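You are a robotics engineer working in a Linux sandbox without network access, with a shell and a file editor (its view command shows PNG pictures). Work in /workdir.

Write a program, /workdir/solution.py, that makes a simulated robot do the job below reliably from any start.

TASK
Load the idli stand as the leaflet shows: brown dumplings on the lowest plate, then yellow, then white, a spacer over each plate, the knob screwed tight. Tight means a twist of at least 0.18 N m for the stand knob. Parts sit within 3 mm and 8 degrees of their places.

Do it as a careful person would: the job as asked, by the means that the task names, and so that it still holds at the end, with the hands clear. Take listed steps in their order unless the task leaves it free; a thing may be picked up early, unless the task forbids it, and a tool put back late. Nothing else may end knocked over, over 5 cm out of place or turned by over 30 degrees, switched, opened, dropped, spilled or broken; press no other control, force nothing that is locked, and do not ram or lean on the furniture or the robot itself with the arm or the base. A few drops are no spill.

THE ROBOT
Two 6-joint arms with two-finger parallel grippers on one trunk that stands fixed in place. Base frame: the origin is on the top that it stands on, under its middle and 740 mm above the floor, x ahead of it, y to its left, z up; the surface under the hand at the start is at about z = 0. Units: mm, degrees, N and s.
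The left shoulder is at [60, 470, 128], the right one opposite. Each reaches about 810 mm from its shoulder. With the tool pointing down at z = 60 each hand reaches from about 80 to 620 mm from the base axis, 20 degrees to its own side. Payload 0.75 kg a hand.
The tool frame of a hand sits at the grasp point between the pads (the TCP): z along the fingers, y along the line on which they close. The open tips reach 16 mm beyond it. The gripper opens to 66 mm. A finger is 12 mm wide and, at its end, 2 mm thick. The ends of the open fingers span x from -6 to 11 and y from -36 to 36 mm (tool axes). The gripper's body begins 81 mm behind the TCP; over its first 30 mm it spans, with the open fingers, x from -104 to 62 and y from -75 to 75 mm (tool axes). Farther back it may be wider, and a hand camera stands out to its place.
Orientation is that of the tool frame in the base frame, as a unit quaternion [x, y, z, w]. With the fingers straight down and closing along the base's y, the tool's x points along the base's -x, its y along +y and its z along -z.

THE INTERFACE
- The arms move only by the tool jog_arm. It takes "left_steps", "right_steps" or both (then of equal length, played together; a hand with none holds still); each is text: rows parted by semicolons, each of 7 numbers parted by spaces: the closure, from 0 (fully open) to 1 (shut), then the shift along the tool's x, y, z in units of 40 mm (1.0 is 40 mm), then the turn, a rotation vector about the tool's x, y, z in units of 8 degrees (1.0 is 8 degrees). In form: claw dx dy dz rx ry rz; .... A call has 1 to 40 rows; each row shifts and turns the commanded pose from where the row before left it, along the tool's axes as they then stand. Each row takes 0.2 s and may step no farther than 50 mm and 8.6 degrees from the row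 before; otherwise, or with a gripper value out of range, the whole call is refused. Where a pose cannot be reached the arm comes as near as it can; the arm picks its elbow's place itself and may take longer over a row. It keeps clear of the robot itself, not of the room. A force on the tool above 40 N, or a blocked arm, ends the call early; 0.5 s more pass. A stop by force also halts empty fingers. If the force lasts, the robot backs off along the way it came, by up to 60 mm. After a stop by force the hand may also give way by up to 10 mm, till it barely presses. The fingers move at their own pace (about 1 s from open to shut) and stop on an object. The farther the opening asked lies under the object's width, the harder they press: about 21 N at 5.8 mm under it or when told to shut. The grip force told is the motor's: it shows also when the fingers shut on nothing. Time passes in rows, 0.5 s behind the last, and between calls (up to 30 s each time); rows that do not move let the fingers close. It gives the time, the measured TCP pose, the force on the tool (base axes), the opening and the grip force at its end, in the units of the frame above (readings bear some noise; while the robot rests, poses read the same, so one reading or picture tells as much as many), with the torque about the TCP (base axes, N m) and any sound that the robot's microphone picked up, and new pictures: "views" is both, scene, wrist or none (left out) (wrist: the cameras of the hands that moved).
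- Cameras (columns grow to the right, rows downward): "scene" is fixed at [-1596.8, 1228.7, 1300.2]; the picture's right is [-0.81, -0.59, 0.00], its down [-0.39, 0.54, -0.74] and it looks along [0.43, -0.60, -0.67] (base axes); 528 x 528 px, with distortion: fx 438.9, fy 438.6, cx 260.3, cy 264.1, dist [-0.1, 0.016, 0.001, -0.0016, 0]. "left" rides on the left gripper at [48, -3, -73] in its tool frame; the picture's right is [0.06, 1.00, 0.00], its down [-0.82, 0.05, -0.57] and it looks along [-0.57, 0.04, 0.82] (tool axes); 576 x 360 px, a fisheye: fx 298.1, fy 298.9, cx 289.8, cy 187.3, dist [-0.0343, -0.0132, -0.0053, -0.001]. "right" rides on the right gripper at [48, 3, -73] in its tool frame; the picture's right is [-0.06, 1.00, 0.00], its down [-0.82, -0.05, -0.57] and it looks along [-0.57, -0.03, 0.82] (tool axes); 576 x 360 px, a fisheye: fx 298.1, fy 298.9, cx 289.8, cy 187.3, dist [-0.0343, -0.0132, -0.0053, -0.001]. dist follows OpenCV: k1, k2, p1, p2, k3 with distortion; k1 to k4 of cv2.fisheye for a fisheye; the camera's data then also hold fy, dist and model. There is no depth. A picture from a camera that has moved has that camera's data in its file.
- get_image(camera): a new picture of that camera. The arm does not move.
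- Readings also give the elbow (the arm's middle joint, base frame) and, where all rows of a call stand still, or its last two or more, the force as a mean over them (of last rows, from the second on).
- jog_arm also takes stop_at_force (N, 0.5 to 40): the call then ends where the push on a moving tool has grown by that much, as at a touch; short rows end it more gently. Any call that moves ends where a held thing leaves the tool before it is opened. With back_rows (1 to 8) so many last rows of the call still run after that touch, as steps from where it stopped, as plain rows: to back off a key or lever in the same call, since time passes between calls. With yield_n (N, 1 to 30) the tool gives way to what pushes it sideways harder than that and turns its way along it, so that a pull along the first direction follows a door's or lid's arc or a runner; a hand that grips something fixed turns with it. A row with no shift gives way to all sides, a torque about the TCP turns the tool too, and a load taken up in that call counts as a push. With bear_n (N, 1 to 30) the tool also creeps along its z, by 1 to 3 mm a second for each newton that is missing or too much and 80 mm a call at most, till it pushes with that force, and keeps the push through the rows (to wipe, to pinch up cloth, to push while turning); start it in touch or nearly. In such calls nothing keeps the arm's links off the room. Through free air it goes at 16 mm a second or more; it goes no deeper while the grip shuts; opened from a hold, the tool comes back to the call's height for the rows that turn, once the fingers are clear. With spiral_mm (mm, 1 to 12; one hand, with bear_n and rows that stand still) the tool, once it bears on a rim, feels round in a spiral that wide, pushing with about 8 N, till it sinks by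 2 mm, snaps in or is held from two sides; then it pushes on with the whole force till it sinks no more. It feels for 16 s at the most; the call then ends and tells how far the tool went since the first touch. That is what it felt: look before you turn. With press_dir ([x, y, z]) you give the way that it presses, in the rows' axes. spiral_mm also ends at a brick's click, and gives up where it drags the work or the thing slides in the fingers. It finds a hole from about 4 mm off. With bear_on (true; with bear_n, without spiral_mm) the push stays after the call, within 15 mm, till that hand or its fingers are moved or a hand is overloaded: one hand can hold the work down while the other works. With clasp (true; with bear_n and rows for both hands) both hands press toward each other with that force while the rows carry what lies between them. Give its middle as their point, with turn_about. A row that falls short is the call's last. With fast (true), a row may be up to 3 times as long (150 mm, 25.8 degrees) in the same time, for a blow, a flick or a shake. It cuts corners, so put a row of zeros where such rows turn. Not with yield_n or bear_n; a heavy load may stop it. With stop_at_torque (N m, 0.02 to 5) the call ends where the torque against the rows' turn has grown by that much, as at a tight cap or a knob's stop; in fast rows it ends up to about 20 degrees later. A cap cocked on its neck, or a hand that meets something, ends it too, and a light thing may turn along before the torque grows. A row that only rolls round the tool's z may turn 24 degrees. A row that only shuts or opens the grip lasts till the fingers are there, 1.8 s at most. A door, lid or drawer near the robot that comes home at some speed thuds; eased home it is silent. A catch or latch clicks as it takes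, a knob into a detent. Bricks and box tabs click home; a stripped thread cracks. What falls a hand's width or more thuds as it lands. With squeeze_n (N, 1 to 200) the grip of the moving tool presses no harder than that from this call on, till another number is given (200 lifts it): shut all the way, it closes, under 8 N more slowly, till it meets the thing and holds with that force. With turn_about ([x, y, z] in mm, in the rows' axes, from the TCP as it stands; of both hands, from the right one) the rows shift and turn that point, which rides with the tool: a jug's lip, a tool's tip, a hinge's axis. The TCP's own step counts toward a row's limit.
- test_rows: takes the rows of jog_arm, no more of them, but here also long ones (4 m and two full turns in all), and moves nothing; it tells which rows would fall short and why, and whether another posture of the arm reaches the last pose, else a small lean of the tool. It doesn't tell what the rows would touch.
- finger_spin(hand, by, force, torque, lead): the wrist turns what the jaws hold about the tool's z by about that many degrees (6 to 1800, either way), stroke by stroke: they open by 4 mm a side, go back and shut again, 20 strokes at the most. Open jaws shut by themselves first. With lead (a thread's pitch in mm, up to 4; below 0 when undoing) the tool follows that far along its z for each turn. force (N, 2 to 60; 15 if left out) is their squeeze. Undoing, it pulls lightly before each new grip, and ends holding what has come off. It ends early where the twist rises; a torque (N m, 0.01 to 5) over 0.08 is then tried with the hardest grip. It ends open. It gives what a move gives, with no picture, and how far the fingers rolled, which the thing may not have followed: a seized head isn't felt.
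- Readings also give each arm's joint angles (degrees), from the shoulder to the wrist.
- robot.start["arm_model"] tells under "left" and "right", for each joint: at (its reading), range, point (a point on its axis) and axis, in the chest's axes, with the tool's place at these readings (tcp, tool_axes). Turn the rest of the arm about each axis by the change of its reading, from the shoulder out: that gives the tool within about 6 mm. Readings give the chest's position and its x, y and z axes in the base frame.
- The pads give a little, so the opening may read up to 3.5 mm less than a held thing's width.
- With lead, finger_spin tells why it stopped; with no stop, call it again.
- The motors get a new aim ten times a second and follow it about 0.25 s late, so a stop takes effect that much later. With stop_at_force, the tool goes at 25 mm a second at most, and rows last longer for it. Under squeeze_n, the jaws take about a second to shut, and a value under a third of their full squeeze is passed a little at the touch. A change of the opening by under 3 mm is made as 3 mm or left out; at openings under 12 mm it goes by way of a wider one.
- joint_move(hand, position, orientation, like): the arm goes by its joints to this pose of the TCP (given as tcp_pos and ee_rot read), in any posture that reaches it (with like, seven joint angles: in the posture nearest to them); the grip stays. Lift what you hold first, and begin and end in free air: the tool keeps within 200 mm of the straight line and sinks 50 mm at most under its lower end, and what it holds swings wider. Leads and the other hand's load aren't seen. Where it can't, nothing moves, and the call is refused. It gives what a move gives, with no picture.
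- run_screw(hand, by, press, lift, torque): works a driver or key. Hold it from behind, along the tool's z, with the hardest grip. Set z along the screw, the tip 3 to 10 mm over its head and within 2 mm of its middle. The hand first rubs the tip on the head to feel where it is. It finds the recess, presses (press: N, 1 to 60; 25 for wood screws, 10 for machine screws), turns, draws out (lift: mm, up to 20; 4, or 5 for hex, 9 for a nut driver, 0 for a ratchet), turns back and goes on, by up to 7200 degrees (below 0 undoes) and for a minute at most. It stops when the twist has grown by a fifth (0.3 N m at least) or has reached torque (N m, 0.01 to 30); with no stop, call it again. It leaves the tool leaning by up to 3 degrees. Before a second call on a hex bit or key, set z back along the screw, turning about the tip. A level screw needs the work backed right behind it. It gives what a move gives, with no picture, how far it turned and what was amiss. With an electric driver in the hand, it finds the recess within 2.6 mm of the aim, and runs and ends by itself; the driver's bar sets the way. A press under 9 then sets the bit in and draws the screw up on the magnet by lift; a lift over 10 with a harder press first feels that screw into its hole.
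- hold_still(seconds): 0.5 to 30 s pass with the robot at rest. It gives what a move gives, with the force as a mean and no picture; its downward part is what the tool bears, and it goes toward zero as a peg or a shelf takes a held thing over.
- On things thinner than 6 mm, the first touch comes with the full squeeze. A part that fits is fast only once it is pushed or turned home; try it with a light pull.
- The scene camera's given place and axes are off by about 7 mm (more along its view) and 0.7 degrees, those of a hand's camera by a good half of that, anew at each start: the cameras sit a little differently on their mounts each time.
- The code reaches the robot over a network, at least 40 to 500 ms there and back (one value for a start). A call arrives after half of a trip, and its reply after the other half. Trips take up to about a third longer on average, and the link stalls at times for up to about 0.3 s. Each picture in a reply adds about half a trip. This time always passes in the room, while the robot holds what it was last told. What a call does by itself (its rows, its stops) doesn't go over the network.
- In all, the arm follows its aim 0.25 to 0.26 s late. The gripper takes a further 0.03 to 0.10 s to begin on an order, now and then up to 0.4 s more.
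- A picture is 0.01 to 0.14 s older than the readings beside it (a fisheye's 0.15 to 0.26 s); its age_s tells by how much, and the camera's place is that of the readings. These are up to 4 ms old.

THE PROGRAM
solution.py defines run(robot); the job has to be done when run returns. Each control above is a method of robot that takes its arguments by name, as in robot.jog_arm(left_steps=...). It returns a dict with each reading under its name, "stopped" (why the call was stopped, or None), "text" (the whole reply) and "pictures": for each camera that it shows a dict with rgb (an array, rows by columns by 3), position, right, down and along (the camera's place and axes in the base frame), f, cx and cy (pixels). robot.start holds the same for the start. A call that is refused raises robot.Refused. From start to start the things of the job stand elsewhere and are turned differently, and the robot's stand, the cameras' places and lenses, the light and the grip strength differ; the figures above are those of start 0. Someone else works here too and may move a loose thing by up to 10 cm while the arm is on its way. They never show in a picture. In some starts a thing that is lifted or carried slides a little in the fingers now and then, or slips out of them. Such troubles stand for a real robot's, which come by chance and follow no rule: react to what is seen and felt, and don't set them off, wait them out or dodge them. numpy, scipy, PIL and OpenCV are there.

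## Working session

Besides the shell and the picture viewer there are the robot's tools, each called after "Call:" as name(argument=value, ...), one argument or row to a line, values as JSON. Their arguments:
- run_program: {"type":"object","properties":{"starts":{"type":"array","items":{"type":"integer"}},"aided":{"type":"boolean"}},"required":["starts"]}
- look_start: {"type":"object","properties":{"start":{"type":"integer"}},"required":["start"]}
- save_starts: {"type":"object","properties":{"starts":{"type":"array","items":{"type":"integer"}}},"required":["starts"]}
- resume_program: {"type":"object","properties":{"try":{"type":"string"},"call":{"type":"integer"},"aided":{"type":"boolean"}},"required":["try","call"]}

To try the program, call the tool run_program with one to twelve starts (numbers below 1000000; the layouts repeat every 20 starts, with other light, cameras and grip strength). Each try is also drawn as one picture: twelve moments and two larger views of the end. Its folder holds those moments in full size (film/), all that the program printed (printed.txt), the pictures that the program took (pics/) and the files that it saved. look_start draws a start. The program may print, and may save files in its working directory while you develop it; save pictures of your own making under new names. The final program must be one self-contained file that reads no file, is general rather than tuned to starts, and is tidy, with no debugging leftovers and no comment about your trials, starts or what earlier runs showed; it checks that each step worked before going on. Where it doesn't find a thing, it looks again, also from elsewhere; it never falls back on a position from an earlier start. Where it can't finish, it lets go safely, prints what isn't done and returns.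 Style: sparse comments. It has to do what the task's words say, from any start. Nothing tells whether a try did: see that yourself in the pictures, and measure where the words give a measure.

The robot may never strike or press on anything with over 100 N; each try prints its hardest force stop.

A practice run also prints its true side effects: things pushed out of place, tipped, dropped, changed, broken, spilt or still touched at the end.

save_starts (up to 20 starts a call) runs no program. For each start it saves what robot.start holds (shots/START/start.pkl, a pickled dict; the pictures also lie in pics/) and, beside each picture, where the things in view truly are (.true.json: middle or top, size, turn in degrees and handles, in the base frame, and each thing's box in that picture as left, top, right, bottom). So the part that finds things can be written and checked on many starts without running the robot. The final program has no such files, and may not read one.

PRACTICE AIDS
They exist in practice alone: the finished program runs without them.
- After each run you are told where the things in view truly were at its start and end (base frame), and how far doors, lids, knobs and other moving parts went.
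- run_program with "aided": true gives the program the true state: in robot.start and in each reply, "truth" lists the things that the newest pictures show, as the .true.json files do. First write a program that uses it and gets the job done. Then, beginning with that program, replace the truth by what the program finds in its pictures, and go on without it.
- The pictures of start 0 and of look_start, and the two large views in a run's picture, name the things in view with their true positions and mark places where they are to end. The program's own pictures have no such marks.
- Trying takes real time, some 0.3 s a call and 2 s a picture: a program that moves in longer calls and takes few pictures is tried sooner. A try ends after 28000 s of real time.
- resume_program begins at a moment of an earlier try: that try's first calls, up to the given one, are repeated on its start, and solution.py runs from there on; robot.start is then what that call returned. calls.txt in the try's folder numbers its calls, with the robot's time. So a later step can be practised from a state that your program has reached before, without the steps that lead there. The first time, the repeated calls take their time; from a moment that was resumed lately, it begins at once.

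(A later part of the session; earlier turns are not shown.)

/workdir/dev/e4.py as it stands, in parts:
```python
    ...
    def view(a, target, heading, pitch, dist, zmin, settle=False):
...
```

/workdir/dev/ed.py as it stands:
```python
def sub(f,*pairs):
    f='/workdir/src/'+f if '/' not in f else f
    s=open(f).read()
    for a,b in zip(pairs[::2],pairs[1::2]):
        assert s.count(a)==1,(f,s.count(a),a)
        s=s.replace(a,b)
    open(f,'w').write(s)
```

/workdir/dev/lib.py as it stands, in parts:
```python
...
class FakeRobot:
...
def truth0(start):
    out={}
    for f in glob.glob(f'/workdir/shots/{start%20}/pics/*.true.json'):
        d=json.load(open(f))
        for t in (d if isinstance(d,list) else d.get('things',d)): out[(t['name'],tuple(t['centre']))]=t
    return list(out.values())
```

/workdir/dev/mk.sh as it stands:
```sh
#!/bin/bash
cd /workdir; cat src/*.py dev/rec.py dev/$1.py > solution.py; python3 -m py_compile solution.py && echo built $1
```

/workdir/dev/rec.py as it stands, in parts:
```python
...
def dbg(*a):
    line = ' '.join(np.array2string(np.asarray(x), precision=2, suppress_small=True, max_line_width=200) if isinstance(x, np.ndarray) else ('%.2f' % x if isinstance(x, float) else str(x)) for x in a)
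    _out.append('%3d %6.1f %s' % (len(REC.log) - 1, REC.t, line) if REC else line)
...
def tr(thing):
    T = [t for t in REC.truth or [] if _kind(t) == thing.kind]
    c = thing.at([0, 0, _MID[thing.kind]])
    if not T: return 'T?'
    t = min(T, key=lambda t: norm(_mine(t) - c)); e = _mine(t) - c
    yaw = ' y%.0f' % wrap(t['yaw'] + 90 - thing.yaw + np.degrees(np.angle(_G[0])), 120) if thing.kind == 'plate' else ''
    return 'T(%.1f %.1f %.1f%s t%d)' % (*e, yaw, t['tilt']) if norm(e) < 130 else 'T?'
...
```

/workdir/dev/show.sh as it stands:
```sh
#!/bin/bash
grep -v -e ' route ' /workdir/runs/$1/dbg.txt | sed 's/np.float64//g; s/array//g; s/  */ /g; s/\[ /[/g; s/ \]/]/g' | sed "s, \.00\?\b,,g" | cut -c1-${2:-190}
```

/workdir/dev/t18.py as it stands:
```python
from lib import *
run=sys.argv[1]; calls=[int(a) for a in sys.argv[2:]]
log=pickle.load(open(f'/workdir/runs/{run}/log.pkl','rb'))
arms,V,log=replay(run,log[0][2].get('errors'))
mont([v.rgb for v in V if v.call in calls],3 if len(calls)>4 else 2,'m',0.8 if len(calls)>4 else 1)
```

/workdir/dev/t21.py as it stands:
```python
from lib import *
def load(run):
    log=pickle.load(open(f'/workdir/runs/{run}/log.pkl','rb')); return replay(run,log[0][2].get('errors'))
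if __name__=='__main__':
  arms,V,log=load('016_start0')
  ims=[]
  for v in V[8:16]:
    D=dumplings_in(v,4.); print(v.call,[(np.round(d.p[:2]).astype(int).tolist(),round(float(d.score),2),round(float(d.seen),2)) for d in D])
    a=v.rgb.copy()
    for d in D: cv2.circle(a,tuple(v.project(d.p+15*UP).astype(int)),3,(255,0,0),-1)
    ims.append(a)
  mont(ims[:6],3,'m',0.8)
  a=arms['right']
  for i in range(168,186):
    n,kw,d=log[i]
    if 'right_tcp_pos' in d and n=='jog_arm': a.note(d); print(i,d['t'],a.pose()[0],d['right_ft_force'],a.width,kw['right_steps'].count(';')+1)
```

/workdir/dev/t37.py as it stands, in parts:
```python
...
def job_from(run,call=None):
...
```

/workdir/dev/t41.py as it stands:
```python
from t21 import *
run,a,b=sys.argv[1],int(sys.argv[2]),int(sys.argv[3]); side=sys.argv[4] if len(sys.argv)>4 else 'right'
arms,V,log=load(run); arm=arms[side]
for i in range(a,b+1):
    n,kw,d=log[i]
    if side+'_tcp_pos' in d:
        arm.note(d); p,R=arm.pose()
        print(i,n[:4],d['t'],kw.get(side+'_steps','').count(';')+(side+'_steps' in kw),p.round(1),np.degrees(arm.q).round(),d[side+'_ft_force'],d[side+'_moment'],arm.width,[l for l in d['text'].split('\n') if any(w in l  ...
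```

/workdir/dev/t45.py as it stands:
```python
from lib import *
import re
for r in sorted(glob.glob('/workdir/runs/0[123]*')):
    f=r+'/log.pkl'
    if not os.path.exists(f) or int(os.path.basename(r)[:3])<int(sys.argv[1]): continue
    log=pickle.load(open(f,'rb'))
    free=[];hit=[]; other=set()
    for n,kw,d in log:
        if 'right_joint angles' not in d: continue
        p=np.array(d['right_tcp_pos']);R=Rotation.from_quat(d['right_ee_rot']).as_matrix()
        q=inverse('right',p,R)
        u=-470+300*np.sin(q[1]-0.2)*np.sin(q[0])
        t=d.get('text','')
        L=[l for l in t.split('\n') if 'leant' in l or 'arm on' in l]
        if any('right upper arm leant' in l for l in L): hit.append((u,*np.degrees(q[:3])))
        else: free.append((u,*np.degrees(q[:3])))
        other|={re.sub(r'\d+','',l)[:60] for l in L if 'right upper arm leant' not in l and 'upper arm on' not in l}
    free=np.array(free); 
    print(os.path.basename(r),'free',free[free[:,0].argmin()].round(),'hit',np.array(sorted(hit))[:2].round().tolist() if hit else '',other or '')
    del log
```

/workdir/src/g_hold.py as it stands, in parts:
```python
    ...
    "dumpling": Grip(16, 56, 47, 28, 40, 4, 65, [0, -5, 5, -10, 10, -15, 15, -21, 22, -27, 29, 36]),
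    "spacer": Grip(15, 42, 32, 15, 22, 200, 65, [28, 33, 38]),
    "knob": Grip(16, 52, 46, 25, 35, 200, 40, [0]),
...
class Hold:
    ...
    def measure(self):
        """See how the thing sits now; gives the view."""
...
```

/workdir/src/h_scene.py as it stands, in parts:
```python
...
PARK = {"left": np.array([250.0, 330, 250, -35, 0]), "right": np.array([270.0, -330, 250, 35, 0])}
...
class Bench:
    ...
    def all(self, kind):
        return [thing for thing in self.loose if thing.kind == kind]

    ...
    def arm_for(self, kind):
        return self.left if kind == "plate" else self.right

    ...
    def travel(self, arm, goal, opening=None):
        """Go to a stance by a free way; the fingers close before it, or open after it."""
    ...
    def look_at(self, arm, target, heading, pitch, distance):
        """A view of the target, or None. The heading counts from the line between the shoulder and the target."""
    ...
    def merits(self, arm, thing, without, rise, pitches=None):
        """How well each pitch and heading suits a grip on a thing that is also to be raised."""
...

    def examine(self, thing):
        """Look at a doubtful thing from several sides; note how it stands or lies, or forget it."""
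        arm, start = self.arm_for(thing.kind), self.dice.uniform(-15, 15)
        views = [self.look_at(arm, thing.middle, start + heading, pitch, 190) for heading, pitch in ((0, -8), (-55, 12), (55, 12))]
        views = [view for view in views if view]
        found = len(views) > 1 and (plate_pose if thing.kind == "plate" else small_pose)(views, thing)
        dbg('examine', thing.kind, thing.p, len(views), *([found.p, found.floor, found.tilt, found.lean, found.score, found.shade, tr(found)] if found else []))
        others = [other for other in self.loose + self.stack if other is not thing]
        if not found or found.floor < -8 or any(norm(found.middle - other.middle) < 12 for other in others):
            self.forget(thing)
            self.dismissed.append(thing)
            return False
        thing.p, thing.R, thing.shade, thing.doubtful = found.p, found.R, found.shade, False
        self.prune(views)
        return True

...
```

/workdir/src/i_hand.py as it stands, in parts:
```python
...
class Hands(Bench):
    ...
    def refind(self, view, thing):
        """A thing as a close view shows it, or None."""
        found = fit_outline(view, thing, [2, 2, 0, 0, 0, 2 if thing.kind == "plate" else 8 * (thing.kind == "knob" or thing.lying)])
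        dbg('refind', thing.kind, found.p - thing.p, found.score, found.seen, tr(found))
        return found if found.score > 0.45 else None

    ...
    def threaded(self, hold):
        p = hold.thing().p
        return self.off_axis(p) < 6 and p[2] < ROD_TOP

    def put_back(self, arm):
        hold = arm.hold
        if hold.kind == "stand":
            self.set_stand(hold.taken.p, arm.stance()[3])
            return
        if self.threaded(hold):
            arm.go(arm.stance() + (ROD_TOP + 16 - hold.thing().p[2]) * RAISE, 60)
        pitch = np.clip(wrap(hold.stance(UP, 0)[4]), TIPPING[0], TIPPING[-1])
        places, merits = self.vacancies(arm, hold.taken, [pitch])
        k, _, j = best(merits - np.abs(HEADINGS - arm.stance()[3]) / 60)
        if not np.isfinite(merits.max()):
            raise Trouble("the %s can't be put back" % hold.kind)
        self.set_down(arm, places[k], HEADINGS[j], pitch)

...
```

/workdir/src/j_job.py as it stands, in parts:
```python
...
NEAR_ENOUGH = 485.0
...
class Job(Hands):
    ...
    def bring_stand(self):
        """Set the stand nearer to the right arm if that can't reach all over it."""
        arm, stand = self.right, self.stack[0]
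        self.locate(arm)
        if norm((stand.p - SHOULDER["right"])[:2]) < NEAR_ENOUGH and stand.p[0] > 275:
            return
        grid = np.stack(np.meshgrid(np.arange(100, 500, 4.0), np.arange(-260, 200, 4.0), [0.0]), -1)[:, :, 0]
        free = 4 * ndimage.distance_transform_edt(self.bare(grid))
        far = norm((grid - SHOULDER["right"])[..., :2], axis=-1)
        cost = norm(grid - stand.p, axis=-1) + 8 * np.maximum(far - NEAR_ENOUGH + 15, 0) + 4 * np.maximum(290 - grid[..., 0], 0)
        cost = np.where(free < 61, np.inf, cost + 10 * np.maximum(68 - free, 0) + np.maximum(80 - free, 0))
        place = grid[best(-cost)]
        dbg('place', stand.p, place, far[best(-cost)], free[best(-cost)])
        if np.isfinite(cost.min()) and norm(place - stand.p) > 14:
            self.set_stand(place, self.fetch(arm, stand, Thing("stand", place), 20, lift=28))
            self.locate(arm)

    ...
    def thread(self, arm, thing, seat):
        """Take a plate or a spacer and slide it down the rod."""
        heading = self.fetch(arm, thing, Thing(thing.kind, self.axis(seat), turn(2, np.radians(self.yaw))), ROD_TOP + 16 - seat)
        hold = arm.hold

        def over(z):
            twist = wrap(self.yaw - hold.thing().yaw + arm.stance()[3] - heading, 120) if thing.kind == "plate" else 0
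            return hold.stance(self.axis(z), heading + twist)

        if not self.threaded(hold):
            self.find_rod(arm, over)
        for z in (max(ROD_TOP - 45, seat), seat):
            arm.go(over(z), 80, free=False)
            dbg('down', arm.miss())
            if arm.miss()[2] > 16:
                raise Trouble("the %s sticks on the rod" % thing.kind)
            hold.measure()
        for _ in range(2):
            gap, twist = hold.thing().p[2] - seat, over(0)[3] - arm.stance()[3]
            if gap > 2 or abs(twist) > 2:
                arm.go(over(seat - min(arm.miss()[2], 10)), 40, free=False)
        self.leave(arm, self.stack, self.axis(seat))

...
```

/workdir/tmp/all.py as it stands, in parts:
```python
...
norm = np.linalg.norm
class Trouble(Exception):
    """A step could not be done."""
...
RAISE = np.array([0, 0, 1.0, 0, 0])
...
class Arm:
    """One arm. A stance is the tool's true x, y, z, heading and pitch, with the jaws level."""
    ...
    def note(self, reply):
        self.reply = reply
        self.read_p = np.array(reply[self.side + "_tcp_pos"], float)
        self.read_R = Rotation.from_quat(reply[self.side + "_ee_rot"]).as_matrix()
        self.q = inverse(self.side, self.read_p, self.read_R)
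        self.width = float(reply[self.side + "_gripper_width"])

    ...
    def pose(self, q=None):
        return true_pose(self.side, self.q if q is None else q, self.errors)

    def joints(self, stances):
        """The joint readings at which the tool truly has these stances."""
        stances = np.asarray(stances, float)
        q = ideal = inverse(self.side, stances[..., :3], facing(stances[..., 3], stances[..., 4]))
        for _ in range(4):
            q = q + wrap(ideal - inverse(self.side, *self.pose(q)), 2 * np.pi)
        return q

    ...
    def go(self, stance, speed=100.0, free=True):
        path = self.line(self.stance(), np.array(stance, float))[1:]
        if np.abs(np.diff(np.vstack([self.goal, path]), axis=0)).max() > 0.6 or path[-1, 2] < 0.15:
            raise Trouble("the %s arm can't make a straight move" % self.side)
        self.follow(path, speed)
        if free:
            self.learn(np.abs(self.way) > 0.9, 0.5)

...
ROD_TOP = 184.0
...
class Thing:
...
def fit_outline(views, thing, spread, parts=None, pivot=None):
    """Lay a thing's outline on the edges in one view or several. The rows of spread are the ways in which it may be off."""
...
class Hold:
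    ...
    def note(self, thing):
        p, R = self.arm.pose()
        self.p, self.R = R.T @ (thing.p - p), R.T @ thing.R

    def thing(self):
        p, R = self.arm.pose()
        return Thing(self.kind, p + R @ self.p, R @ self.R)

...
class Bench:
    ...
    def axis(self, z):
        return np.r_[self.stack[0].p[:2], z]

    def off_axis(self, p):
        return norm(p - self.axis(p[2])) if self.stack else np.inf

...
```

```bash
cd /workdir/dev; python3 - <<'P'
from ed import sub
sub('j_job.py',
'''        cost = norm(grid - stand.p, axis=-1) + 8 * np.maximum(far - NEAR_ENOUGH + 15, 0) + 4 * np.maximum(290 - grid[..., 0], 0)
        cost = np.where(free < 61, np.inf, cost + 10 * np.maximum(68 - free, 0) + np.maximum(80 - free, 0))
''','''        x = grid[..., 0]
        excess = np.maximum([far - NEAR_ENOUGH + 15, far - NEAR_ENOUGH - 12, 290 - x, 255 - x, 80 - free, 68 - free], 0)
        cost = np.where(free < 61, np.inf, norm(grid - stand.p, axis=-1) + np.tensordot([8, 20, 4, 20, 1, 14], excess, 1))
''',
'norm(place - stand.p) > 14:','norm(place - stand.p) > 10:')
sub('h_scene.py',
'''    def examine(self, thing):
        """Look at a doubtful thing from several sides; note how it stands or lies, or forget it."""
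        arm, start = self.arm_for(thing.kind), self.dice.uniform(-15, 15)
        views = [self.look_at(arm, thing.middle, start + heading, pitch, 190) for heading, pitch in ((0, -8), (-55, 12), (55, 12))]
        views = [view for view in views if view]
''','''    def look_round(self, thing):
        arm, start = self.arm_for(thing.kind), self.dice.uniform(-15, 15)
        views = [self.look_at(arm, thing.middle, start + heading, pitch, 190) for heading, pitch in ((0, -8), (-55, 12), (55, 12))]
        return [view for view in views if view]

    def examine(self, thing):
        """Look at a doubtful thing from several sides; note how it stands or lies, or forget it."""
        views = self.look_round(thing)
''')
sub('i_hand.py',
'''        """A thing as a close view shows it, or None."""
        found = fit_outline(view, thing, [2, 2, 0, 0, 0, 2 if thing.kind == "plate" else 8 * (thing.kind == "knob" or thing.lying)])
''','''        """A thing as a close view shows it, or None. A dumpling that shows poorly is also looked at from the sides."""
        spread = [2, 2, 0, 0, 0, 2 if thing.kind == "plate" else 8 * (thing.kind == "knob" or thing.lying)]
        found = fit_outline(view, thing, spread)
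        if thing.kind == "dumpling" and 0.25 < found.score < 0.58:
            dbg('poor', found.p - thing.p, found.score, tr(found))
            stance = view.arm.stance()
            found = fit_outline(self.look_round(thing) or view, thing, spread)
            self.travel(view.arm, stance, view.width)
''')
P
cat > t49.py <<'P'
from t37 import *
base,calls=job_from('032_start113')
for s in range(20):
    job,_=job_from('032_start113',calls[0])
    for a in (job.left,job.right): a.errors=0*a.errors; a.q=a.goal=a.joints(PARK[a.side])
    T=truth0(s); seen={}
    for t in T:
        k=next((k for k in ('knob','stand','plate','spacer','dumpling') if k in t['name']),None)
        if k: seen[(k,tuple(t['centre'][:2]))]=Thing(k,[*t['centre'][:2],0 if k=='stand' else 4])
    job.stack=[t for t in seen.values() if t.kind=='stand']; job.loose=[t for t in seen.values() if t.kind!='stand']
    job.leaflet=np.median([t.p[0] for t in job.all('spacer')] or [420])+45
    M={}
    for t in job.loose:
        m=job.merits(job.arm_for(t.kind),t,[t],45)
        M.setdefault(t.kind,[]).append(m.max(1).min() if t.kind=='dumpling' else m.max())
    tray=[t for t in T if 'blue' in t['name']]
    print(s,{k:(len(v),int(min(v)) if np.isfinite(min(v)) else '-') for k,v in M.items()},tray[0]['centre'] if tray else '',tray[0].get('size') if tray else '')
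P
python3 t49.py
```

```text
0 {'plate': (3, 13), 'spacer': (3, 13), 'dumpling': (9, '-')}  
1 {'plate': (3, 13), 'spacer': (3, 13), 'dumpling': (9, 6)}  
2 {'plate': (3, 13), 'spacer': (3, 12), 'dumpling': (9, 6)}  
3 {'plate': (3, 13), 'spacer': (3, 12), 'dumpling': (9, 6)}  
4 {'plate': (3, 13), 'spacer': (3, 12), 'dumpling': (9, 6)}  
5 {'plate': (3, 13), 'spacer': (3, 13), 'dumpling': (9, 7)}  
6 {'plate': (3, 13), 'spacer': (3, 13), 'dumpling': (9, 6)}  
7 {'plate': (3, 13), 'dumpling': (9, 6), 'spacer': (1, 13), 'knob': (1, 15)} [318.0, -324.0, 7.0] [250.0, 290.0, 13.0]
8 {'plate': (3, 13), 'spacer': (3, 12), 'dumpling': (9, 6)}  
9 {'plate': (3, 13), 'spacer': (3, 13), 'dumpling': (9, '-')}  
10 {'plate': (3, 13), 'spacer': (3, 13), 'dumpling': (9, '-')}  
11 {'plate': (3, 13), 'spacer': (3, 13), 'dumpling': (9, 6)}  
12 {'plate': (3, 13), 'spacer': (3, 13), 'dumpling': (9, 6)}  
13 {'plate': (3, 13), 'spacer': (3, 13), 'dumpling': (9, 6)}  
14 {'plate': (3, 13), 'spacer': (3, 13), 'dumpling': (9, 6)}  
15 {'plate': (3, 13), 'spacer': (3, 13), 'dumpling': (9, 6)}  
16 {'plate': (3, 13), 'spacer': (3, 13), 'dumpling': (9, '-')}  
17 {'plate': (3, 13), 'spacer': (3, 13), 'dumpling': (9, '-')}  
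18 {'plate': (3, 13), 'spacer': (3, 12), 'dumpling': (9, '-')}  
19 {'plate': (3, 13), 'spacer': (3, 13), 'dumpling': (9, '-')}  
```

```bash
cd /workdir/dev; ./mk.sh x3
```

```text
built x3
```

Call:
run_program(
  starts=[106,113,110,114,116,117],
  aided=true,
)

```text
start 106: the program ran to its end; ended at 1190 s after 864 calls; force stops 0; side effects: none; picture: runs/033_start106/film.png
truly, at the start (base frame, mm): idli stand middle [309.0, 34.0, 92.0], turned -89.0 degrees; idli plate middle [251.0, 201.0, 18.0], turned -89.0 degrees; brown dumpling middle [218.0, -150.0, 23.0], turned -90.0 degrees; brown dumpling middle [287.0, -225.0, 23.0], turned -90.0 degrees; brown dumpling middle [356.0, -300.0, 23.0], turned -90.0 degrees; idli plate middle [248.0, 365.0, 18.0], turned -89.0 degrees; brass spacer middle [425.0, -188.0, 15.0], turned -90.0 degrees; yellow dumpling middle [287.0, -150.0, 23.0], turned -90.0 degrees; yellow dumpling middle [356.0, -225.0, 23.0], turned -90.0 degrees; yellow dumpling middle [218.0, -300.0, 23.0], turned -90.0 degrees; idli plate middle [391.0, 286.0, 18.0], turned -89.0 degrees; brass spacer middle [425.0, -243.0, 15.0], turned -90.0 degrees; white dumpling middle [356.0, -150.0, 23.0], turned -90.0 degrees; white dumpling middle [218.0, -225.0, 23.0], turned -90.0 degrees; white dumpling middle [287.0, -300.0, 23.0], turned -90.0 degrees; stand knob middle [425.0, -308.0, 16.0], turned -90.0 degrees
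truly, at the end (base frame, mm): idli stand middle [288.0, -34.0, 92.0], turned 130.0 degrees; idli plate middle [288.0, -34.0, 34.0], turned -127.0 degrees; brown dumpling middle [255.0, -11.0, 41.0], turned 93.0 degrees; idli plate middle [287.0, -35.0, 134.0], turned -6.0 degrees; yellow dumpling middle [321.0, -58.0, 92.0], turned 29.0 degrees; yellow dumpling middle [292.0, 7.0, 91.0], turned 53.0 degrees; idli plate middle [287.0, -35.0, 84.0], turned 174.0 degrees; brass spacer middle [287.0, -35.0, 159.0], turned 125.0 degrees; white dumpling middle [284.0, -76.0, 141.0], turned 117.0 degrees; white dumpling middle [325.0, -20.0, 141.0], turned 73.0 degrees; white dumpling middle [254.0, -11.0, 141.0], turned 177.0 degrees; stand knob middle [288.0, -34.0, 181.0], turned 117.0 degrees; green tray middle [320.0, 284.0, 7.0], turned -89.0 degrees; blue tray middle [320.0, -225.0, 7.0], turned -90.0 degrees
Setback: the left hand was stopped: stopped in row 5 (left hand): the held thing left the tool; the commanded pose is now the measured one
The plate slipped out of the fingers.
The stand is loaded and its knob is tight.

start 113: the program ran to its end; ended at 1106 s after 736 calls; force stops 0; side effects: none; picture: runs/033_start113/film.png
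truly, at the start (base frame, mm): idli stand middle [313.0, 34.0, 92.0], turned -114.0 degrees; idli plate middle [251.0, 229.0, 18.0], turned -89.0 degrees; brass spacer middle [420.0, -121.0, 15.0], turned -91.0 degrees; brown dumpling middle [213.0, -134.0, 23.0], turned -91.0 degrees; brown dumpling middle [280.0, -210.0, 23.0], turned -91.0 degrees; brown dumpling middle [347.0, -287.0, 23.0], turned -91.0 degrees; idli plate middle [248.0, 393.0, 18.0], turned -89.0 degrees; brass spacer middle [419.0, -176.0, 15.0], turned -91.0 degrees; yellow dumpling middle [282.0, -135.0, 23.0], turned -91.0 degrees; yellow dumpling middle [349.0, -212.0, 23.0], turned -91.0 degrees; yellow dumpling middle [209.0, -284.0, 23.0], turned -91.0 degrees; idli plate middle [392.0, 313.0, 18.0], turned -89.0 degrees; brass spacer middle [418.0, -231.0, 15.0], turned -91.0 degrees; white dumpling middle [351.0, -137.0, 23.0], turned -91.0 degrees; white dumpling middle [211.0, -209.0, 23.0], turned -91.0 degrees; white dumpling middle [278.0, -285.0, 23.0], turned -91.0 degrees
truly, at the end (base frame, mm): idli stand middle [255.0, -9.0, 92.0], turned -167.0 degrees; idli plate middle [255.0, -9.0, 34.0], turned -129.0 degrees; brown dumpling middle [249.0, -50.0, 41.0], turned 180.0 degrees; brown dumpling middle [222.0, 17.0, 41.0], turned -24.0 degrees; idli plate middle [255.0, -9.0, 134.0], turned -129.0 degrees; yellow dumpling middle [260.0, 31.0, 91.0], turned 129.0 degrees; yellow dumpling middle [218.0, -24.0, 91.0], turned 176.0 degrees; idli plate middle [255.0, -9.0, 84.0], turned 172.0 degrees; brass spacer middle [255.0, -9.0, 159.0], turned -136.0 degrees; white dumpling middle [293.0, 6.0, 141.0], turned -150.0 degrees; white dumpling middle [249.0, -48.0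, 141.0], turned -91.0 degrees; white dumpling middle [224.0, 18.0, 141.0], turned -153.0 degrees; stand knob middle [255.0, -9.0, 181.0], turned 49.0 degrees; green tray middle [320.0, 312.0, 7.0], turned -89.0 degrees; blue tray middle [313.0, -211.0, 7.0], turned -91.0 degrees
The stand is loaded and its knob is tight.

start 110: the program ran to its end; ended at 1194 s after 794 calls; force stops 0; side effects: none; picture: runs/033_start110/film.png
truly, at the start (base frame, mm): idli stand middle [327.0, 39.0, 92.0], turned -85.0 degrees; idli plate middle [249.0, 213.0, 18.0], turned -90.0 degrees; brass spacer middle [424.0, -169.0, 15.0], turned -91.0 degrees; brown dumpling middle [217.0, -182.0, 23.0], turned -91.0 degrees; brown dumpling middle [285.0, -258.0, 23.0], turned -91.0 degrees; brown dumpling middle [352.0, -334.0, 23.0], turned -91.0 degrees; idli plate middle [249.0, 377.0, 18.0], turned -90.0 degrees; brass spacer middle [423.0, -224.0, 15.0], turned -91.0 degrees; yellow dumpling middle [286.0, -183.0, 23.0], turned -91.0 degrees; yellow dumpling middle [354.0, -259.0, 23.0], turned -91.0 degrees; yellow dumpling middle [214.0, -332.0, 23.0], turned -91.0 degrees; idli plate middle [391.0, 295.0, 18.0], turned -90.0 degrees; brass spacer middle [422.0, -279.0, 15.0], turned -91.0 degrees; white dumpling middle [355.0, -184.0, 23.0], turned -91.0 degrees; white dumpling middle [216.0, -257.0, 23.0], turned -91.0 degrees; white dumpling middle [283.0, -333.0, 23.0], turned -91.0 degrees
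truly, at the end (base frame, mm): idli stand middle [296.0, -63.0, 92.0], turned -93.0 degrees; idli plate middle [296.0, -63.0, 34.0], turned -8.0 degrees; brown dumpling middle [264.0, -38.0, 41.0], turned -35.0 degrees; idli plate middle [295.0, -63.0, 134.0], turned -7.0 degrees; yellow dumpling middle [300.0, -24.0, 91.0], turned 154.0 degrees; yellow dumpling middle [257.0, -79.0, 91.0], turned 178.0 degrees; idli plate middle [296.0, -63.0, 84.0], turned -67.0 degrees; brass spacer middle [295.0, -63.0, 159.0], turned -101.0 degrees; white dumpling middle [334.0, -48.0, 141.0], turned -125.0 degrees; white dumpling middle [263.0, -38.0, 141.0], turned -31.0 degrees; white dumpling middle [289.0, -104.0, 141.0], turned -61.0 degrees; stand knob middle [296.0, -63.0, 181.0], turned 155.0 degrees; green tray middle [320.0, 295.0, 7.0], turned -90.0 degrees; blue tray middle [318.0, -259.0, 7.0], turned -91.0 degrees
Setback: the plate is not where it was
The stand is loaded and its knob is tight.

start 114: the program ran to its end; ended at 1560 s after 855 calls; force stops 0; side effects: none; picture: runs/033_start114/film.png
truly, at the start (base frame, mm): idli stand middle [385.0, -23.0, 92.0], turned -107.0 degrees; idli plate middle [299.0, 163.0, 18.0], turned -90.0 degrees; brass spacer middle [475.0, -183.0, 15.0], turned -90.0 degrees; brown dumpling middle [268.0, -200.0, 23.0], turned -90.0 degrees; brown dumpling middle [337.0, -275.0, 23.0], turned -90.0 degrees; brown dumpling middle [406.0, -350.0, 23.0], turned -90.0 degrees; idli plate middle [299.0, 327.0, 18.0], turned -90.0 degrees; brass spacer middle [475.0, -238.0, 15.0], turned -90.0 degrees; yellow dumpling middle [337.0, -200.0, 23.0], turned -90.0 degrees; yellow dumpling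 middle [406.0, -275.0, 23.0], turned -90.0 degrees; yellow dumpling middle [268.0, -350.0, 23.0], turned -90.0 degrees; idli plate middle [441.0, 245.0, 18.0], turned -90.0 degrees; brass spacer middle [475.0, -293.0, 15.0], turned -90.0 degrees; white dumpling middle [406.0, -200.0, 23.0], turned -90.0 degrees; white dumpling middle [268.0, -275.0, 23.0], turned -90.0 degrees; white dumpling middle [337.0, -350.0, 23.0], turned -90.0 degrees
truly, at the end (base frame, mm): idli plate middle [305.0, -67.0, 34.0], turned -134.0 degrees; brown dumpling middle [275.0, -38.0, 41.0], turned 69.0 degrees; idli plate middle [304.0, -68.0, 134.0], turned -132.0 degrees; yellow dumpling middle [311.0, -28.0, 91.0], turned 143.0 degrees; idli plate middle [305.0, -67.0, 84.0], turned 168.0 degrees; brass spacer middle [305.0, -67.0, 159.0], turned 128.0 degrees; white dumpling middle [297.0, -108.0, 141.0], turned 117.0 degrees; white dumpling middle [344.0, -55.0, 141.0], turned 87.0 degrees; white dumpling middle [275.0, -41.0, 141.0], turned -176.0 degrees; stand knob middle [305.0, -68.0, 181.0], turned 36.0 degrees; blue tray middle [370.0, -275.0, 7.0], turned -90.0 degrees; green tray middle [370.0, 245.0, 7.0], turned -90.0 degrees
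Setback: the dumpling beside it is new there
The stand is loaded and its knob is tight.

start 116: the program ran to its end; ended at 1208 s after 839 calls; force stops 0; side effects: none; picture: runs/033_start116/film.png
truly, at the start (base frame, mm): idli stand middle [308.0, -41.0, 92.0], turned -91.0 degrees; idli plate middle [249.0, 170.0, 18.0], turned -89.0 degrees; brass spacer middle [425.0, -183.0, 15.0], turned -90.0 degrees; brown dumpling middle [218.0, -200.0, 23.0], turned -90.0 degrees; brown dumpling middle [287.0, -275.0, 23.0], turned -90.0 degrees; brown dumpling middle [356.0, -350.0, 23.0], turned -90.0 degrees; idli plate middle [246.0, 334.0, 18.0], turned -89.0 degrees; brass spacer middle [425.0, -238.0, 15.0], turned -90.0 degrees; yellow dumpling middle [287.0, -200.0, 23.0], turned -90.0 degrees; yellow dumpling middle [356.0, -275.0, 23.0], turned -90.0 degrees; yellow dumpling middle [218.0, -350.0, 23.0], turned -90.0 degrees; idli plate middle [390.0, 255.0, 18.0], turned -89.0 degrees; brass spacer middle [425.0, -293.0, 15.0], turned -90.0 degrees; white dumpling middle [356.0, -200.0, 23.0], turned -90.0 degrees; white dumpling middle [218.0, -275.0, 23.0], turned -90.0 degrees; white dumpling middle [287.0, -350.0, 23.0], turned -90.0 degrees
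truly, at the end (base frame, mm): idli stand middle [299.0, -57.0, 92.0], turned -100.0 degrees; idli plate middle [299.0, -58.0, 34.0], turned -9.0 degrees; brown dumpling middle [266.0, -32.0, 41.0], turned -36.0 degrees; idli plate middle [299.0, -57.0, 134.0], turned -11.0 degrees; yellow dumpling middle [307.0, -18.0, 91.0], turned 145.0 degrees; yellow dumpling middle [260.0, -73.0, 91.0], turned 171.0 degrees; idli plate middle [299.0, -58.0, 84.0], turned -69.0 degrees; brass spacer middle [299.0, -58.0, 159.0], turned -112.0 degrees; white dumpling middle [339.0, -45.0, 141.0], turned -35.0 degrees; white dumpling middle [268.0, -31.0, 141.0], turned -161.0 degrees; white dumpling middle [290.0, -99.0, 141.0], turned -48.0 degrees; stand knob middle [299.0, -57.0, 181.0], turned 149.0 degrees; blue tray middle [320.0, -275.0, 7.0], turned -90.0 degrees; green tray middle [319.0, 253.0, 7.0], turned -89.0 degrees
Setback: the dumpling is not where it was
The stand is loaded and its knob is tight.

start 117: the program ran to its end; ended at 419 s after 261 calls; force stops 0; side effects: none; picture: runs/033_start117/film.png
truly, at the start (base frame, mm): idli stand middle [340.0, -48.0, 92.0], turned -89.0 degrees; idli plate middle [253.0, 175.0, 18.0], turned -89.0 degrees; brass spacer middle [425.0, -183.0, 15.0], turned -90.0 degrees; brown dumpling middle [218.0, -200.0, 23.0], turned -90.0 degrees; brown dumpling middle [287.0, -275.0, 23.0], turned -90.0 degrees; brown dumpling middle [356.0, -350.0, 23.0], turned -90.0 degrees; idli plate middle [249.0, 339.0, 18.0], turned -89.0 degrees; brass spacer middle [425.0, -238.0, 15.0], turned -90.0 degrees; yellow dumpling middle [287.0, -200.0, 23.0], turned -90.0 degrees; yellow dumpling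 middle [356.0, -275.0, 23.0], turned -90.0 degrees; yellow dumpling middle [218.0, -350.0, 23.0], turned -90.0 degrees; idli plate middle [393.0, 260.0, 18.0], turned -89.0 degrees; brass spacer middle [425.0, -293.0, 15.0], turned -90.0 degrees; white dumpling middle [356.0, -200.0, 23.0], turned -90.0 degrees; white dumpling middle [218.0, -275.0, 23.0], turned -90.0 degrees; white dumpling middle [287.0, -350.0, 23.0], turned -90.0 degrees
truly, at the end (base frame, mm): idli stand middle [313.0, -56.0, 92.0], turned -91.0 degrees; idli plate middle [313.0, -57.0, 34.0], turned -1.0 degrees; brass spacer middle [313.0, -56.0, 59.0], turned 39.0 degrees; brown dumpling middle [348.0, -37.0, 42.0], turned -137.0 degrees; brown dumpling middle [278.0, -36.0, 42.0], turned -29.0 degrees; brown dumpling middle [311.0, -101.0, 42.0], turned -159.0 degrees; idli plate middle [249.0, 339.0, 18.0], turned -89.0 degrees; brass spacer middle [425.0, -238.0, 15.0], turned -90.0 degrees; yellow dumpling middle [287.0, -200.0, 23.0], turned -90.0 degrees; yellow dumpling middle [356.0, -275.0, 23.0], turned -90.0 degrees; yellow dumpling middle [218.0, -350.0, 23.0], turned -90.0 degrees; idli plate middle [393.0, 260.0, 18.0], turned -89.0 degrees; white dumpling middle [356.0, -200.0, 23.0], turned -90.0 degrees; white dumpling middle [218.0, -275.0, 23.0], turned -90.0 degrees; white dumpling middle [287.0, -350.0, 23.0], turned -90.0 degrees; stand knob middle [425.0, -358.0, 16.0], turned -90.0 degrees
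Setback: the spacer sticks on the rod
Setback: there is no free way for the right hand
Setback: there is no free way for the right hand
Setback: there is no free way for the right hand
Setback: there is no free way for the right hand
Setback: there is no free way for the right hand
Setback: there is no free way for the right hand
Setback: there is no free way for the right hand
Setback: there is no free way for the right hand
Setback: there is no free way for the right hand
Setback: there is no free way for the right hand
Setback: there is no free way for the right hand
Setback: there is no free way for the right hand
Setback: there is no free way for the right hand
Setback: there is no free way for the right hand
Setback: there is no free way for the right hand
Setback: there is no free way for the right hand
Setback: there is no free way for the right hand
Not done: spacer, plate, yellow, yellow, yellow, spacer, plate, white, white, white, spacer, knob, tightening the knob, the last check.
```

```bash
cd /workdir/dev; ./show.sh 033_start117 190 | grep -B22 -A8 -m1 SETBACK; python3 t45.py 33
```

```text
202 284.3 sight right plate [-0.04 0.09 0.] 0.84 0.72 -149.41 8 0.53 T(0.0 0.4 0.0 y-0 t0)
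202 284.3 refind dumpling [-1.36 -0.08 0.] 0.66 1.00 T(-0.5 0.5 1.3 t0)
202 284.3 RESULT brown [-1.36 -0.08 0.] brown off -1.7 -0.0 z 42 tilt 0
202 284.3 SNAP 202 5
207 292.8 sight right plate [-0.49 0.39 0.] 0.82 0.99 -149.49 12 0.34 T(0.5 -0.1 0.0 y-0 t0)
209 294.2 sight left plate [0.56 0.28 0.] 0.63 1.00 -149.49 12 0.08 T(-0.0 -0.3 0.0 y-0 t0)
209 294.2 inspect [-0.23 -0.45 0.] 0.71 1.00 brown off -1.1 -0.1 z 42 tilt 0
209 294.2 inspect [0.4 0.03 0.] 0.78 1.00 brown off -0.1 0.1 z 42 tilt 0
209 294.2 inspect [-0.77 -0.16 0.] 0.78 1.00 brown off -1.7 -0.0 z 42 tilt 0
209 294.2 choose right spacer 13.96 15.84 -70.00 60.00 28
214 303.0 refind spacer [-0.09 0.35 0.] 0.86 1.00 T(0.0 -0.6 0.0 t0)
220 309.1 settled 5
221 310.3 shut 16.80 [-0.11 -0.2 0.02]
224 312.9 inhand spacer [0.12 0.11 -0.62] [0. 1.26 -0.] 0.86 0.83 T(-0.3 -1.0 0.2 t0)
228 321.6 inhand spacer [0.67 -0.09 2.21] [0. -2.13 0.] 0.86 0.86 T(-0.8 -0.7 -0.4 t3)
230 323.0 sight left plate [0.6 0.1 0.] 0.63 1.00 -149.51 12 -0.06 T(-0.1 -0.1 0.0 y-0 t0)
233 326.1 settled 2
234 327.7 probe 14 [1.56 1.95 6.86] 182.14 T(-0.0 -0.2 -0.1 t1) T(-0.4 0.9 0.0 t0)
235 328.9 probe 19 [0.82 0.8 1.72] 171.99 T(-0.2 0.1 0.0 t0) T(-0.5 -0.1 0.0 t0)
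236 330.2 down [1.33 1.64 2.09]
238 331.3 inhand spacer [-1.19 -0.03 -0.12] [0. -3.63 0.] 0.62 0.62 T(-0.9 -0.9 -0.3 t1)
239 333.7 down [4.06 6.59 17.72]
239 333.7 SETBACK the spacer sticks on the rod 
240 335.2 SETBACK there is no free way for the right hand 
241 339.6 SETBACK there is no free way for the right hand 
242 344.0 SETBACK there is no free way for the right hand 
243 348.3 SETBACK there is no free way for the right hand 
244 352.5 SETBACK there is no free way for the right hand 
245 356.8 SETBACK there is no free way for the right hand 
246 361.1 SETBACK there is no free way for the right hand 
247 365.6 SETBACK there is no free way for the right hand 
033_start106 free [-536.   62.   -3.   69.] hit  
033_start110 free [-542.   62.   -4.   67.] hit  
033_start113 free [-540.   62.   -4.  123.] hit  
033_start114 free [-545.   61.   -5.   68.] hit  
033_start116 free [-543.   56.   -6.   68.] hit  
033_start117 free [-531.   18.  -30.  109.] hit  
```

```bash
cd /workdir/dev; python3 t41.py 033_start117 233 241 right | cut -c1-200; grep -h -e "down" -e "inhand spacer" ../runs/03[123]*/dbg.txt | grep -A1 "inhand spacer" | grep -v "^--" | awk '/inhand/{a=$0} /down/{print a " || " $0}' | sed 's/  */ /g' | cut -c1-150 | head -0; cat > t50.py <<'P'
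from t21 import *
import re
for r in sorted(glob.glob('/workdir/runs/03[123]*')):
    run=os.path.basename(r); L=open(r+'/dbg.txt').read().split('\n'); log=None; kind=None; out=[]; n=0
    arm=None
    for l in L:
        w=l.split()
        if len(w)>4 and w[2]=='choose': kind=w[4]; n=0
        if len(w)>3 and w[2]=='down' and kind=='spacer':
            n+=1
            if n==2:
                if log is None:
                    log=pickle.load(open(r+'/log.pkl','rb')); arm=Arm(FakeRobot(log[0][2]),'right'); arm.errors=log[0][2]['errors']['right']
                arm.note(log[int(w[0])][2]); p,R=arm.pose()
                if p[2]<100: out.append('z %.0f pitch %.1f miss %s'%(p[2],np.degrees(np.arccos(-R[2,2])),l.split('down')[1]))
    print(run,out)
P
python3 t50.py; python3 t18.py 033_start117 228 238
```

```text
233 jog_ 326.1 1 [305.1 -67.3 214.3] [60. 16. 81. -1. 54. -3.] [-2.5, -5.4, -2.7] [0.04, 0.0, -0.01] 16.8 []
234 jog_ 327.7 5 [306.5 -65.7 207.2] [60. 16. 82. -0. 52. -3.] [-0.5, 0.0, 10.0] [-0.21, 0.17, 0.01] 16.8 []
235 jog_ 328.9 3 [305.7 -66.9 197. ] [60. 16. 83. -0. 51. -3.] [0.8, 0.5, 1.5] [-0.05, 0.08, 0.0] 16.8 []
236 jog_ 330.2 4 [306.2 -66.  166.1] [60. 18. 88. -0. 45. -3.] [-0.6, 0.8, 2.6] [-0.04, 0.06, 0.02] 16.8 []
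237 hold 331.3 0 [306.2 -66.1 165.7] [60. 18. 88. -0. 45. -3.] [0.7, 0.6, 2.2] [-0.07, 0.06, -0.08] 16.8 []
239 jog_ 333.7 8 [309.2 -60.6  90.2] [60. 24. 93. -1. 35. -3.] [-1.7, -3.4, 14.6] [0.1, 0.04, -0.03] 16.8 []
240 hold 335.2 0 [309.6 -60.2  89.8] [60. 24. 93. -1. 34. -3.] [-3.5, -5.2, 15.5] [0.11, -0.02, -0.04] 16.8 []
241 hold 339.6 0 [309.6 -60.2  89.7] [60. 24. 93. -1. 34. -3.] [-2.9, -4.6, 15.3] [0.16, 0.04, 0.02] 16.8 []
031_start100 ['z 81 pitch 25.3 miss  [0.12 2.31 7.55]']
031_start101 ['z 73 pitch 27.4 miss  [-0.37 -0.13  1.69]']
031_start102 ['z 72 pitch 29.3 miss  [-0.39  0.27  1.59]']
031_start104 ['z 76 pitch 29.0 miss  [0.09 1.12 4.16]']
031_start105 ['z 72 pitch 28.4 miss  [-0.78  0.61  1.27]']
031_start112 ['z 70 pitch 39.5 miss  [0.18 1.83 3.13]']
032_start103 ['z 73 pitch 26.6 miss  [-0.29  0.39  1.22]']
032_start106 ['z 74 pitch 31.0 miss  [-1.59 -0.55  3.25]']
032_start109 ['z 73 pitch 26.9 miss  [-0.22  1.92  2.65]']
032_start110 ['z 72 pitch 27.8 miss  [0.19 0.97 2.72]']
032_start111 ['z 76 pitch 25.0 miss  [0.49 1.29 4.96]']
032_start113 ['z 76 pitch 27.8 miss  [-0.49  1.02  3.96]']
033_start106 ['z 77 pitch 25.0 miss  [-0.18 -0.57  5.05]']
033_start110 ['z 75 pitch 28.2 miss  [0.55 0.43 1.92]']
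033_start113 ['z 74 pitch 29.8 miss  [-0.22  0.3   3.29]']
033_start114 ['z 73 pitch 28.7 miss  [0.02 0.92 1.04]']
033_start116 ['z 75 pitch 27.3 miss  [-0.15  1.61  1.89]']
033_start117 ['z 90 pitch 25.7 miss  [ 4.06  6.59 17.72]']
```

View /workdir/tmp/m.png

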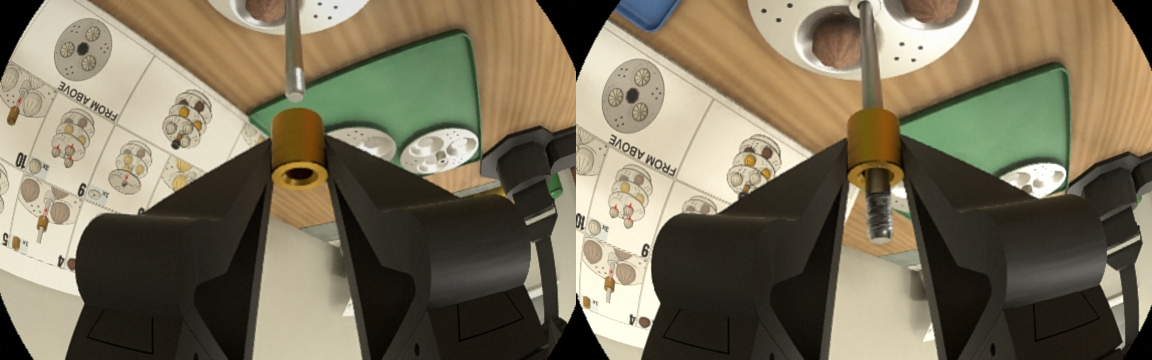

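```bash
cd /workdir/dev; python3 - <<'P'
from ed import sub
sub('g_hold.py','[28, 33, 38]','[33, 38, 30]')
sub('j_job.py','''                raise Trouble("the %s sticks on the rod" % thing.kind)
            hold.measure()
''','''                raise Trouble("the %s sticks on the rod" % thing.kind)
            if thing.kind == "plate":
                hold.measure()
''')
sub('i_hand.py','self.off_axis(p) < 6 and','self.off_axis(p) < 14 and',
'''            arm.go(arm.stance() + (ROD_TOP + 16 - hold.thing().p[2]) * RAISE, 60)
''','''            arm.go(hold.stance(self.axis(ROD_TOP + 18), arm.stance()[3]), 60)
''')
P
./show.sh 033_start114 190 | grep -B5 -A14 -m1 SETBACK; grep -c . ../runs/033_start114/dbg.txt; for s in 106 110 113 114 116; do grep SNAP ../runs/033_start$s/dbg.txt | awk '{printf "%d:%d ", $5, $2-t; t=$2}'; echo; done
```

```text
456 820.4 SNAP 456 12
461 829.3 sight right plate [0.87 -0.6 0.] 0.52 0.98 89.70 12 -0.21 T(-0.5 1.0 0.0 y-0 t0)
463 831.5 sight left plate [1.11 0.5 0.] 0.55 1.00 89.62 11 -0.78 T(-1.6 0.4 0.0 y-0 t0)
463 831.5 choose right dumpling 15.56 15.90 75.00 50.00 0
468 840.2 refind dumpling [0.15 -0.23 0.] 0.82 1.00 T(0.0 0.3 0.3 t0)
468 840.2 SETBACK the dumpling beside it is new there 
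471 848.0 SNAP 471 12
481 865.9 examine dumpling [343.72 -230.31 7.8] 3 [343.21 -230.23 5.34] 5.34 0.00 19.16 0.89 [5.56 0. -0.07] T(0.2 0.8 -1.0 t0)
481 865.9 prune dumpling [396.21 -198.43 4.] [0.92 0.9 0.87]
481 865.9 prune dumpling [327.96 -348.32 4.] [0.91]
481 865.9 prune dumpling [258.56 -274.16 4.] [0.29]
481 865.9 SNAP 481 12
484 871.4 sight right plate [-0. 0.01 0.] 0.56 0.99 89.61 12 0.29 T(-0.5 0.9 0.0 y-0 t0)
486 873.6 sight left plate [1.06 0.44 0.] 0.55 1.00 89.65 11 -0.08 T(-1.6 0.5 0.0 y-0 t0)
486 873.6 choose right dumpling 15.55 15.90 75.00 50.00 0
491 882.5 refind dumpling [0. 0. 0.] 0.81 1.00 T(0.0 0.3 0.3 t0)
493 886.8 settled 1
494 889.4 shut 32.00 [-2.81 -1.06 -1.73]
497 892.8 inhand dumpling [-0.74 0.59 -1.79] [0. 0. -0.] 0.51 0.51 T(0.8 0.9 -2.2 t0)
501 900.3 inhand dumpling [-0.12 1.06 0.03] [0. -0. 0.] 0.54 0.54 T(1.2 -0.6 -2.2 t1)
521
1:68 2:87 3:37 4:30 5:62 6:53 7:48 8:37 9:39 10:41 11:37 11:27 11:18 12:50 13:93 14:41 15:28 16:36 17:46 17:258 
1:75 2:89 3:56 4:38 5:37 6:63 6:22 6:15 6:18 7:48 8:45 9:39 10:47 11:41 12:56 13:61 14:31 15:31 16:42 17:41 17:241 
1:71 2:85 3:45 4:33 5:36 6:61 7:50 8:38 9:37 10:37 11:43 12:49 13:42 14:32 15:29 16:42 17:44 17:261 
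1:94 2:109 3:50 4:47 5:51 6:68 7:66 8:74 9:77 10:37 11:71 12:71 12:27 12:17 13:58 14:55 15:36 16:55 17:52 17:373 
1:75 2:83 2:42 2:15 2:19 3:38 4:34 5:35 6:54 7:47 8:56 9:48 10:46 11:44 12:54 13:58 14:32 15:41 16:52 17:42 17:234 
```

```bash
cd /workdir/dev; ./show.sh 033_start106 190 | grep -B6 -A22 -m1 SETBACK; for s in 106 110 113 114 116; do grep -e poor -e "wrench" -e press ../runs/033_start$s/dbg.txt | awk '/poor/{print} /press/{p=1; printf "press: "} /wrench/{if(p) printf "%s ", $4} END{print ""}' | cut -c1-250; done
```

```text
420 551.8 inspect [-0.57 -1.05 0.] 0.91 1.00 yello off -0.5 0.5 z 92 tilt 0
420 551.8 choose left plate 13.31 15.33 -170.00 -65.00 38
424 558.6 refind plate [0.91 0.3 0.] 0.74 0.80 T(-0.7 -0.2 0.0 y-0 t0)
425 560.5 settled 0
426 561.7 shut 17.90 [-0.59 -0.77 -0.49]
427 563.9 HALT stopped in row 5 (left hand): the held thing left the tool; the commanded pose is now the measured one []
428 565.0 SETBACK the left hand was stopped: stopped in row 5 (left hand): the held thing left the tool; the commanded pose is now the measured one 
431 570.8 SNAP 431 11
444 589.2 examine plate [242.74 363.94 4.] 3 [243.01 363.52 4.01] 4.01 0.11 -266.74 12 [0. 0. 0.] T(0.0 -0.1 -0.0 y0 t0)
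444 589.2 SNAP 444 11
447 593.7 sight left plate [0.05 -0.31 0.] 0.71 0.99 165.43 11 0.53 T(-0.1 -0.6 0.0 y1 t0)
449 595.0 sight right plate [1.07 -0.3 0.] 0.74 1.00 165.56 10 0.28 T(-1.1 -0.2 0.0 y0 t0)
449 595.0 inspect [-0.62 -0.5 0.] 0.89 1.00 yello off -0.7 -0.4 z 92 tilt 0
449 595.0 inspect [0.71 1.39 0.] 0.92 1.00 yello off 0.2 1.9 z 92 tilt 0
449 595.0 inspect [-0.82 -0.86 0.] 0.91 1.00 yello off -0.5 0.5 z 92 tilt 0
449 595.0 choose left plate 13.12 15.33 65.00 -65.00 38
453 602.0 refind plate [-0.5 -0.49 0.] 0.64 0.81 T(0.5 0.4 -0.0 y0 t0)
455 604.7 settled 1
456 605.9 shut 17.10 [1.02 -0.48 0.14]
459 608.5 inhand plate [-0.43 -0.22 0.33] [-0.34 -0.28 -0.43] 0.57 0.57 T(0.2 0.1 0.2 y-1 t0)
463 619.4 inhand plate [-0.01 0.5 0.07] [0.22 0.67 0.28] 0.59 0.59 T(0.8 -0.5 -0.6 y0 t1)
465 621.2 sight right plate [0.87 -0.52 0.] 0.52 1.00 165.59 8 -0.97 T(-0.9 0.0 0.0 y0 t0)
472 627.3 settled 6
473 628.9 probe 14 [-0.96 0.1 4.41] 177.97 T(0.7 -0.5 -1.0 y1 t1) T(-0.1 -0.6 0.0 t0)
474 630.4 down [-1.24 -0.18 5.43]
476 631.5 inhand plate [0.14 -0.01 0.31] [-0.06 -0.75 -0.07] 0.51 0.51 T(0.2 -0.3 0.2 y1 t1)
477 633.7 down [-0.81 0.09 5.13]
479 634.7 inhand plate [-0.21 0.06 -0.08] [-0.1 0.2 -0.14] 0.49 0.49 T(0.4 -0.4 0.1 y0 t0)
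480 636.6 leave plate [-1.01 -0.76 1.64] miss [-1.06 -0.61 6.25] T(0.9 0.1 -0.6 y0 t0)
515  679.4 poor [4.89 3.06 0.  ] 0.47 T(-4.2 -2.4 -0.0 t2)
540  714.1 poor [0.81 2.1  0.  ] 0.45 T(-0.7 -1.6 0.5 t1)
press: 0.16 0.22 0.20 0.22 0.25 0.29 0.32 0.31 0.36 
509  733.6 poor [2.16 1.52 0.  ] 0.56 T(-1.2 -1.2 0.6 t1)
press: 0.16 0.17 0.22 0.20 0.22 0.25 0.29 0.31 0.34 0.35 
press: 0.17 0.16 0.18 0.17 0.20 0.19 0.27 0.24 0.29 0.28 0.31 0.36 
press: 0.18 0.24 0.21 0.27 0.30 0.31 0.33 0.36 
119  175.6 poor [-2.44  6.08  0.  ] 0.33 T(7.3 -35.6 0.3 t0)
press: 0.18 0.20 0.21 0.25 0.23 0.24 0.26 0.29 0.28 0.33 0.34 
```

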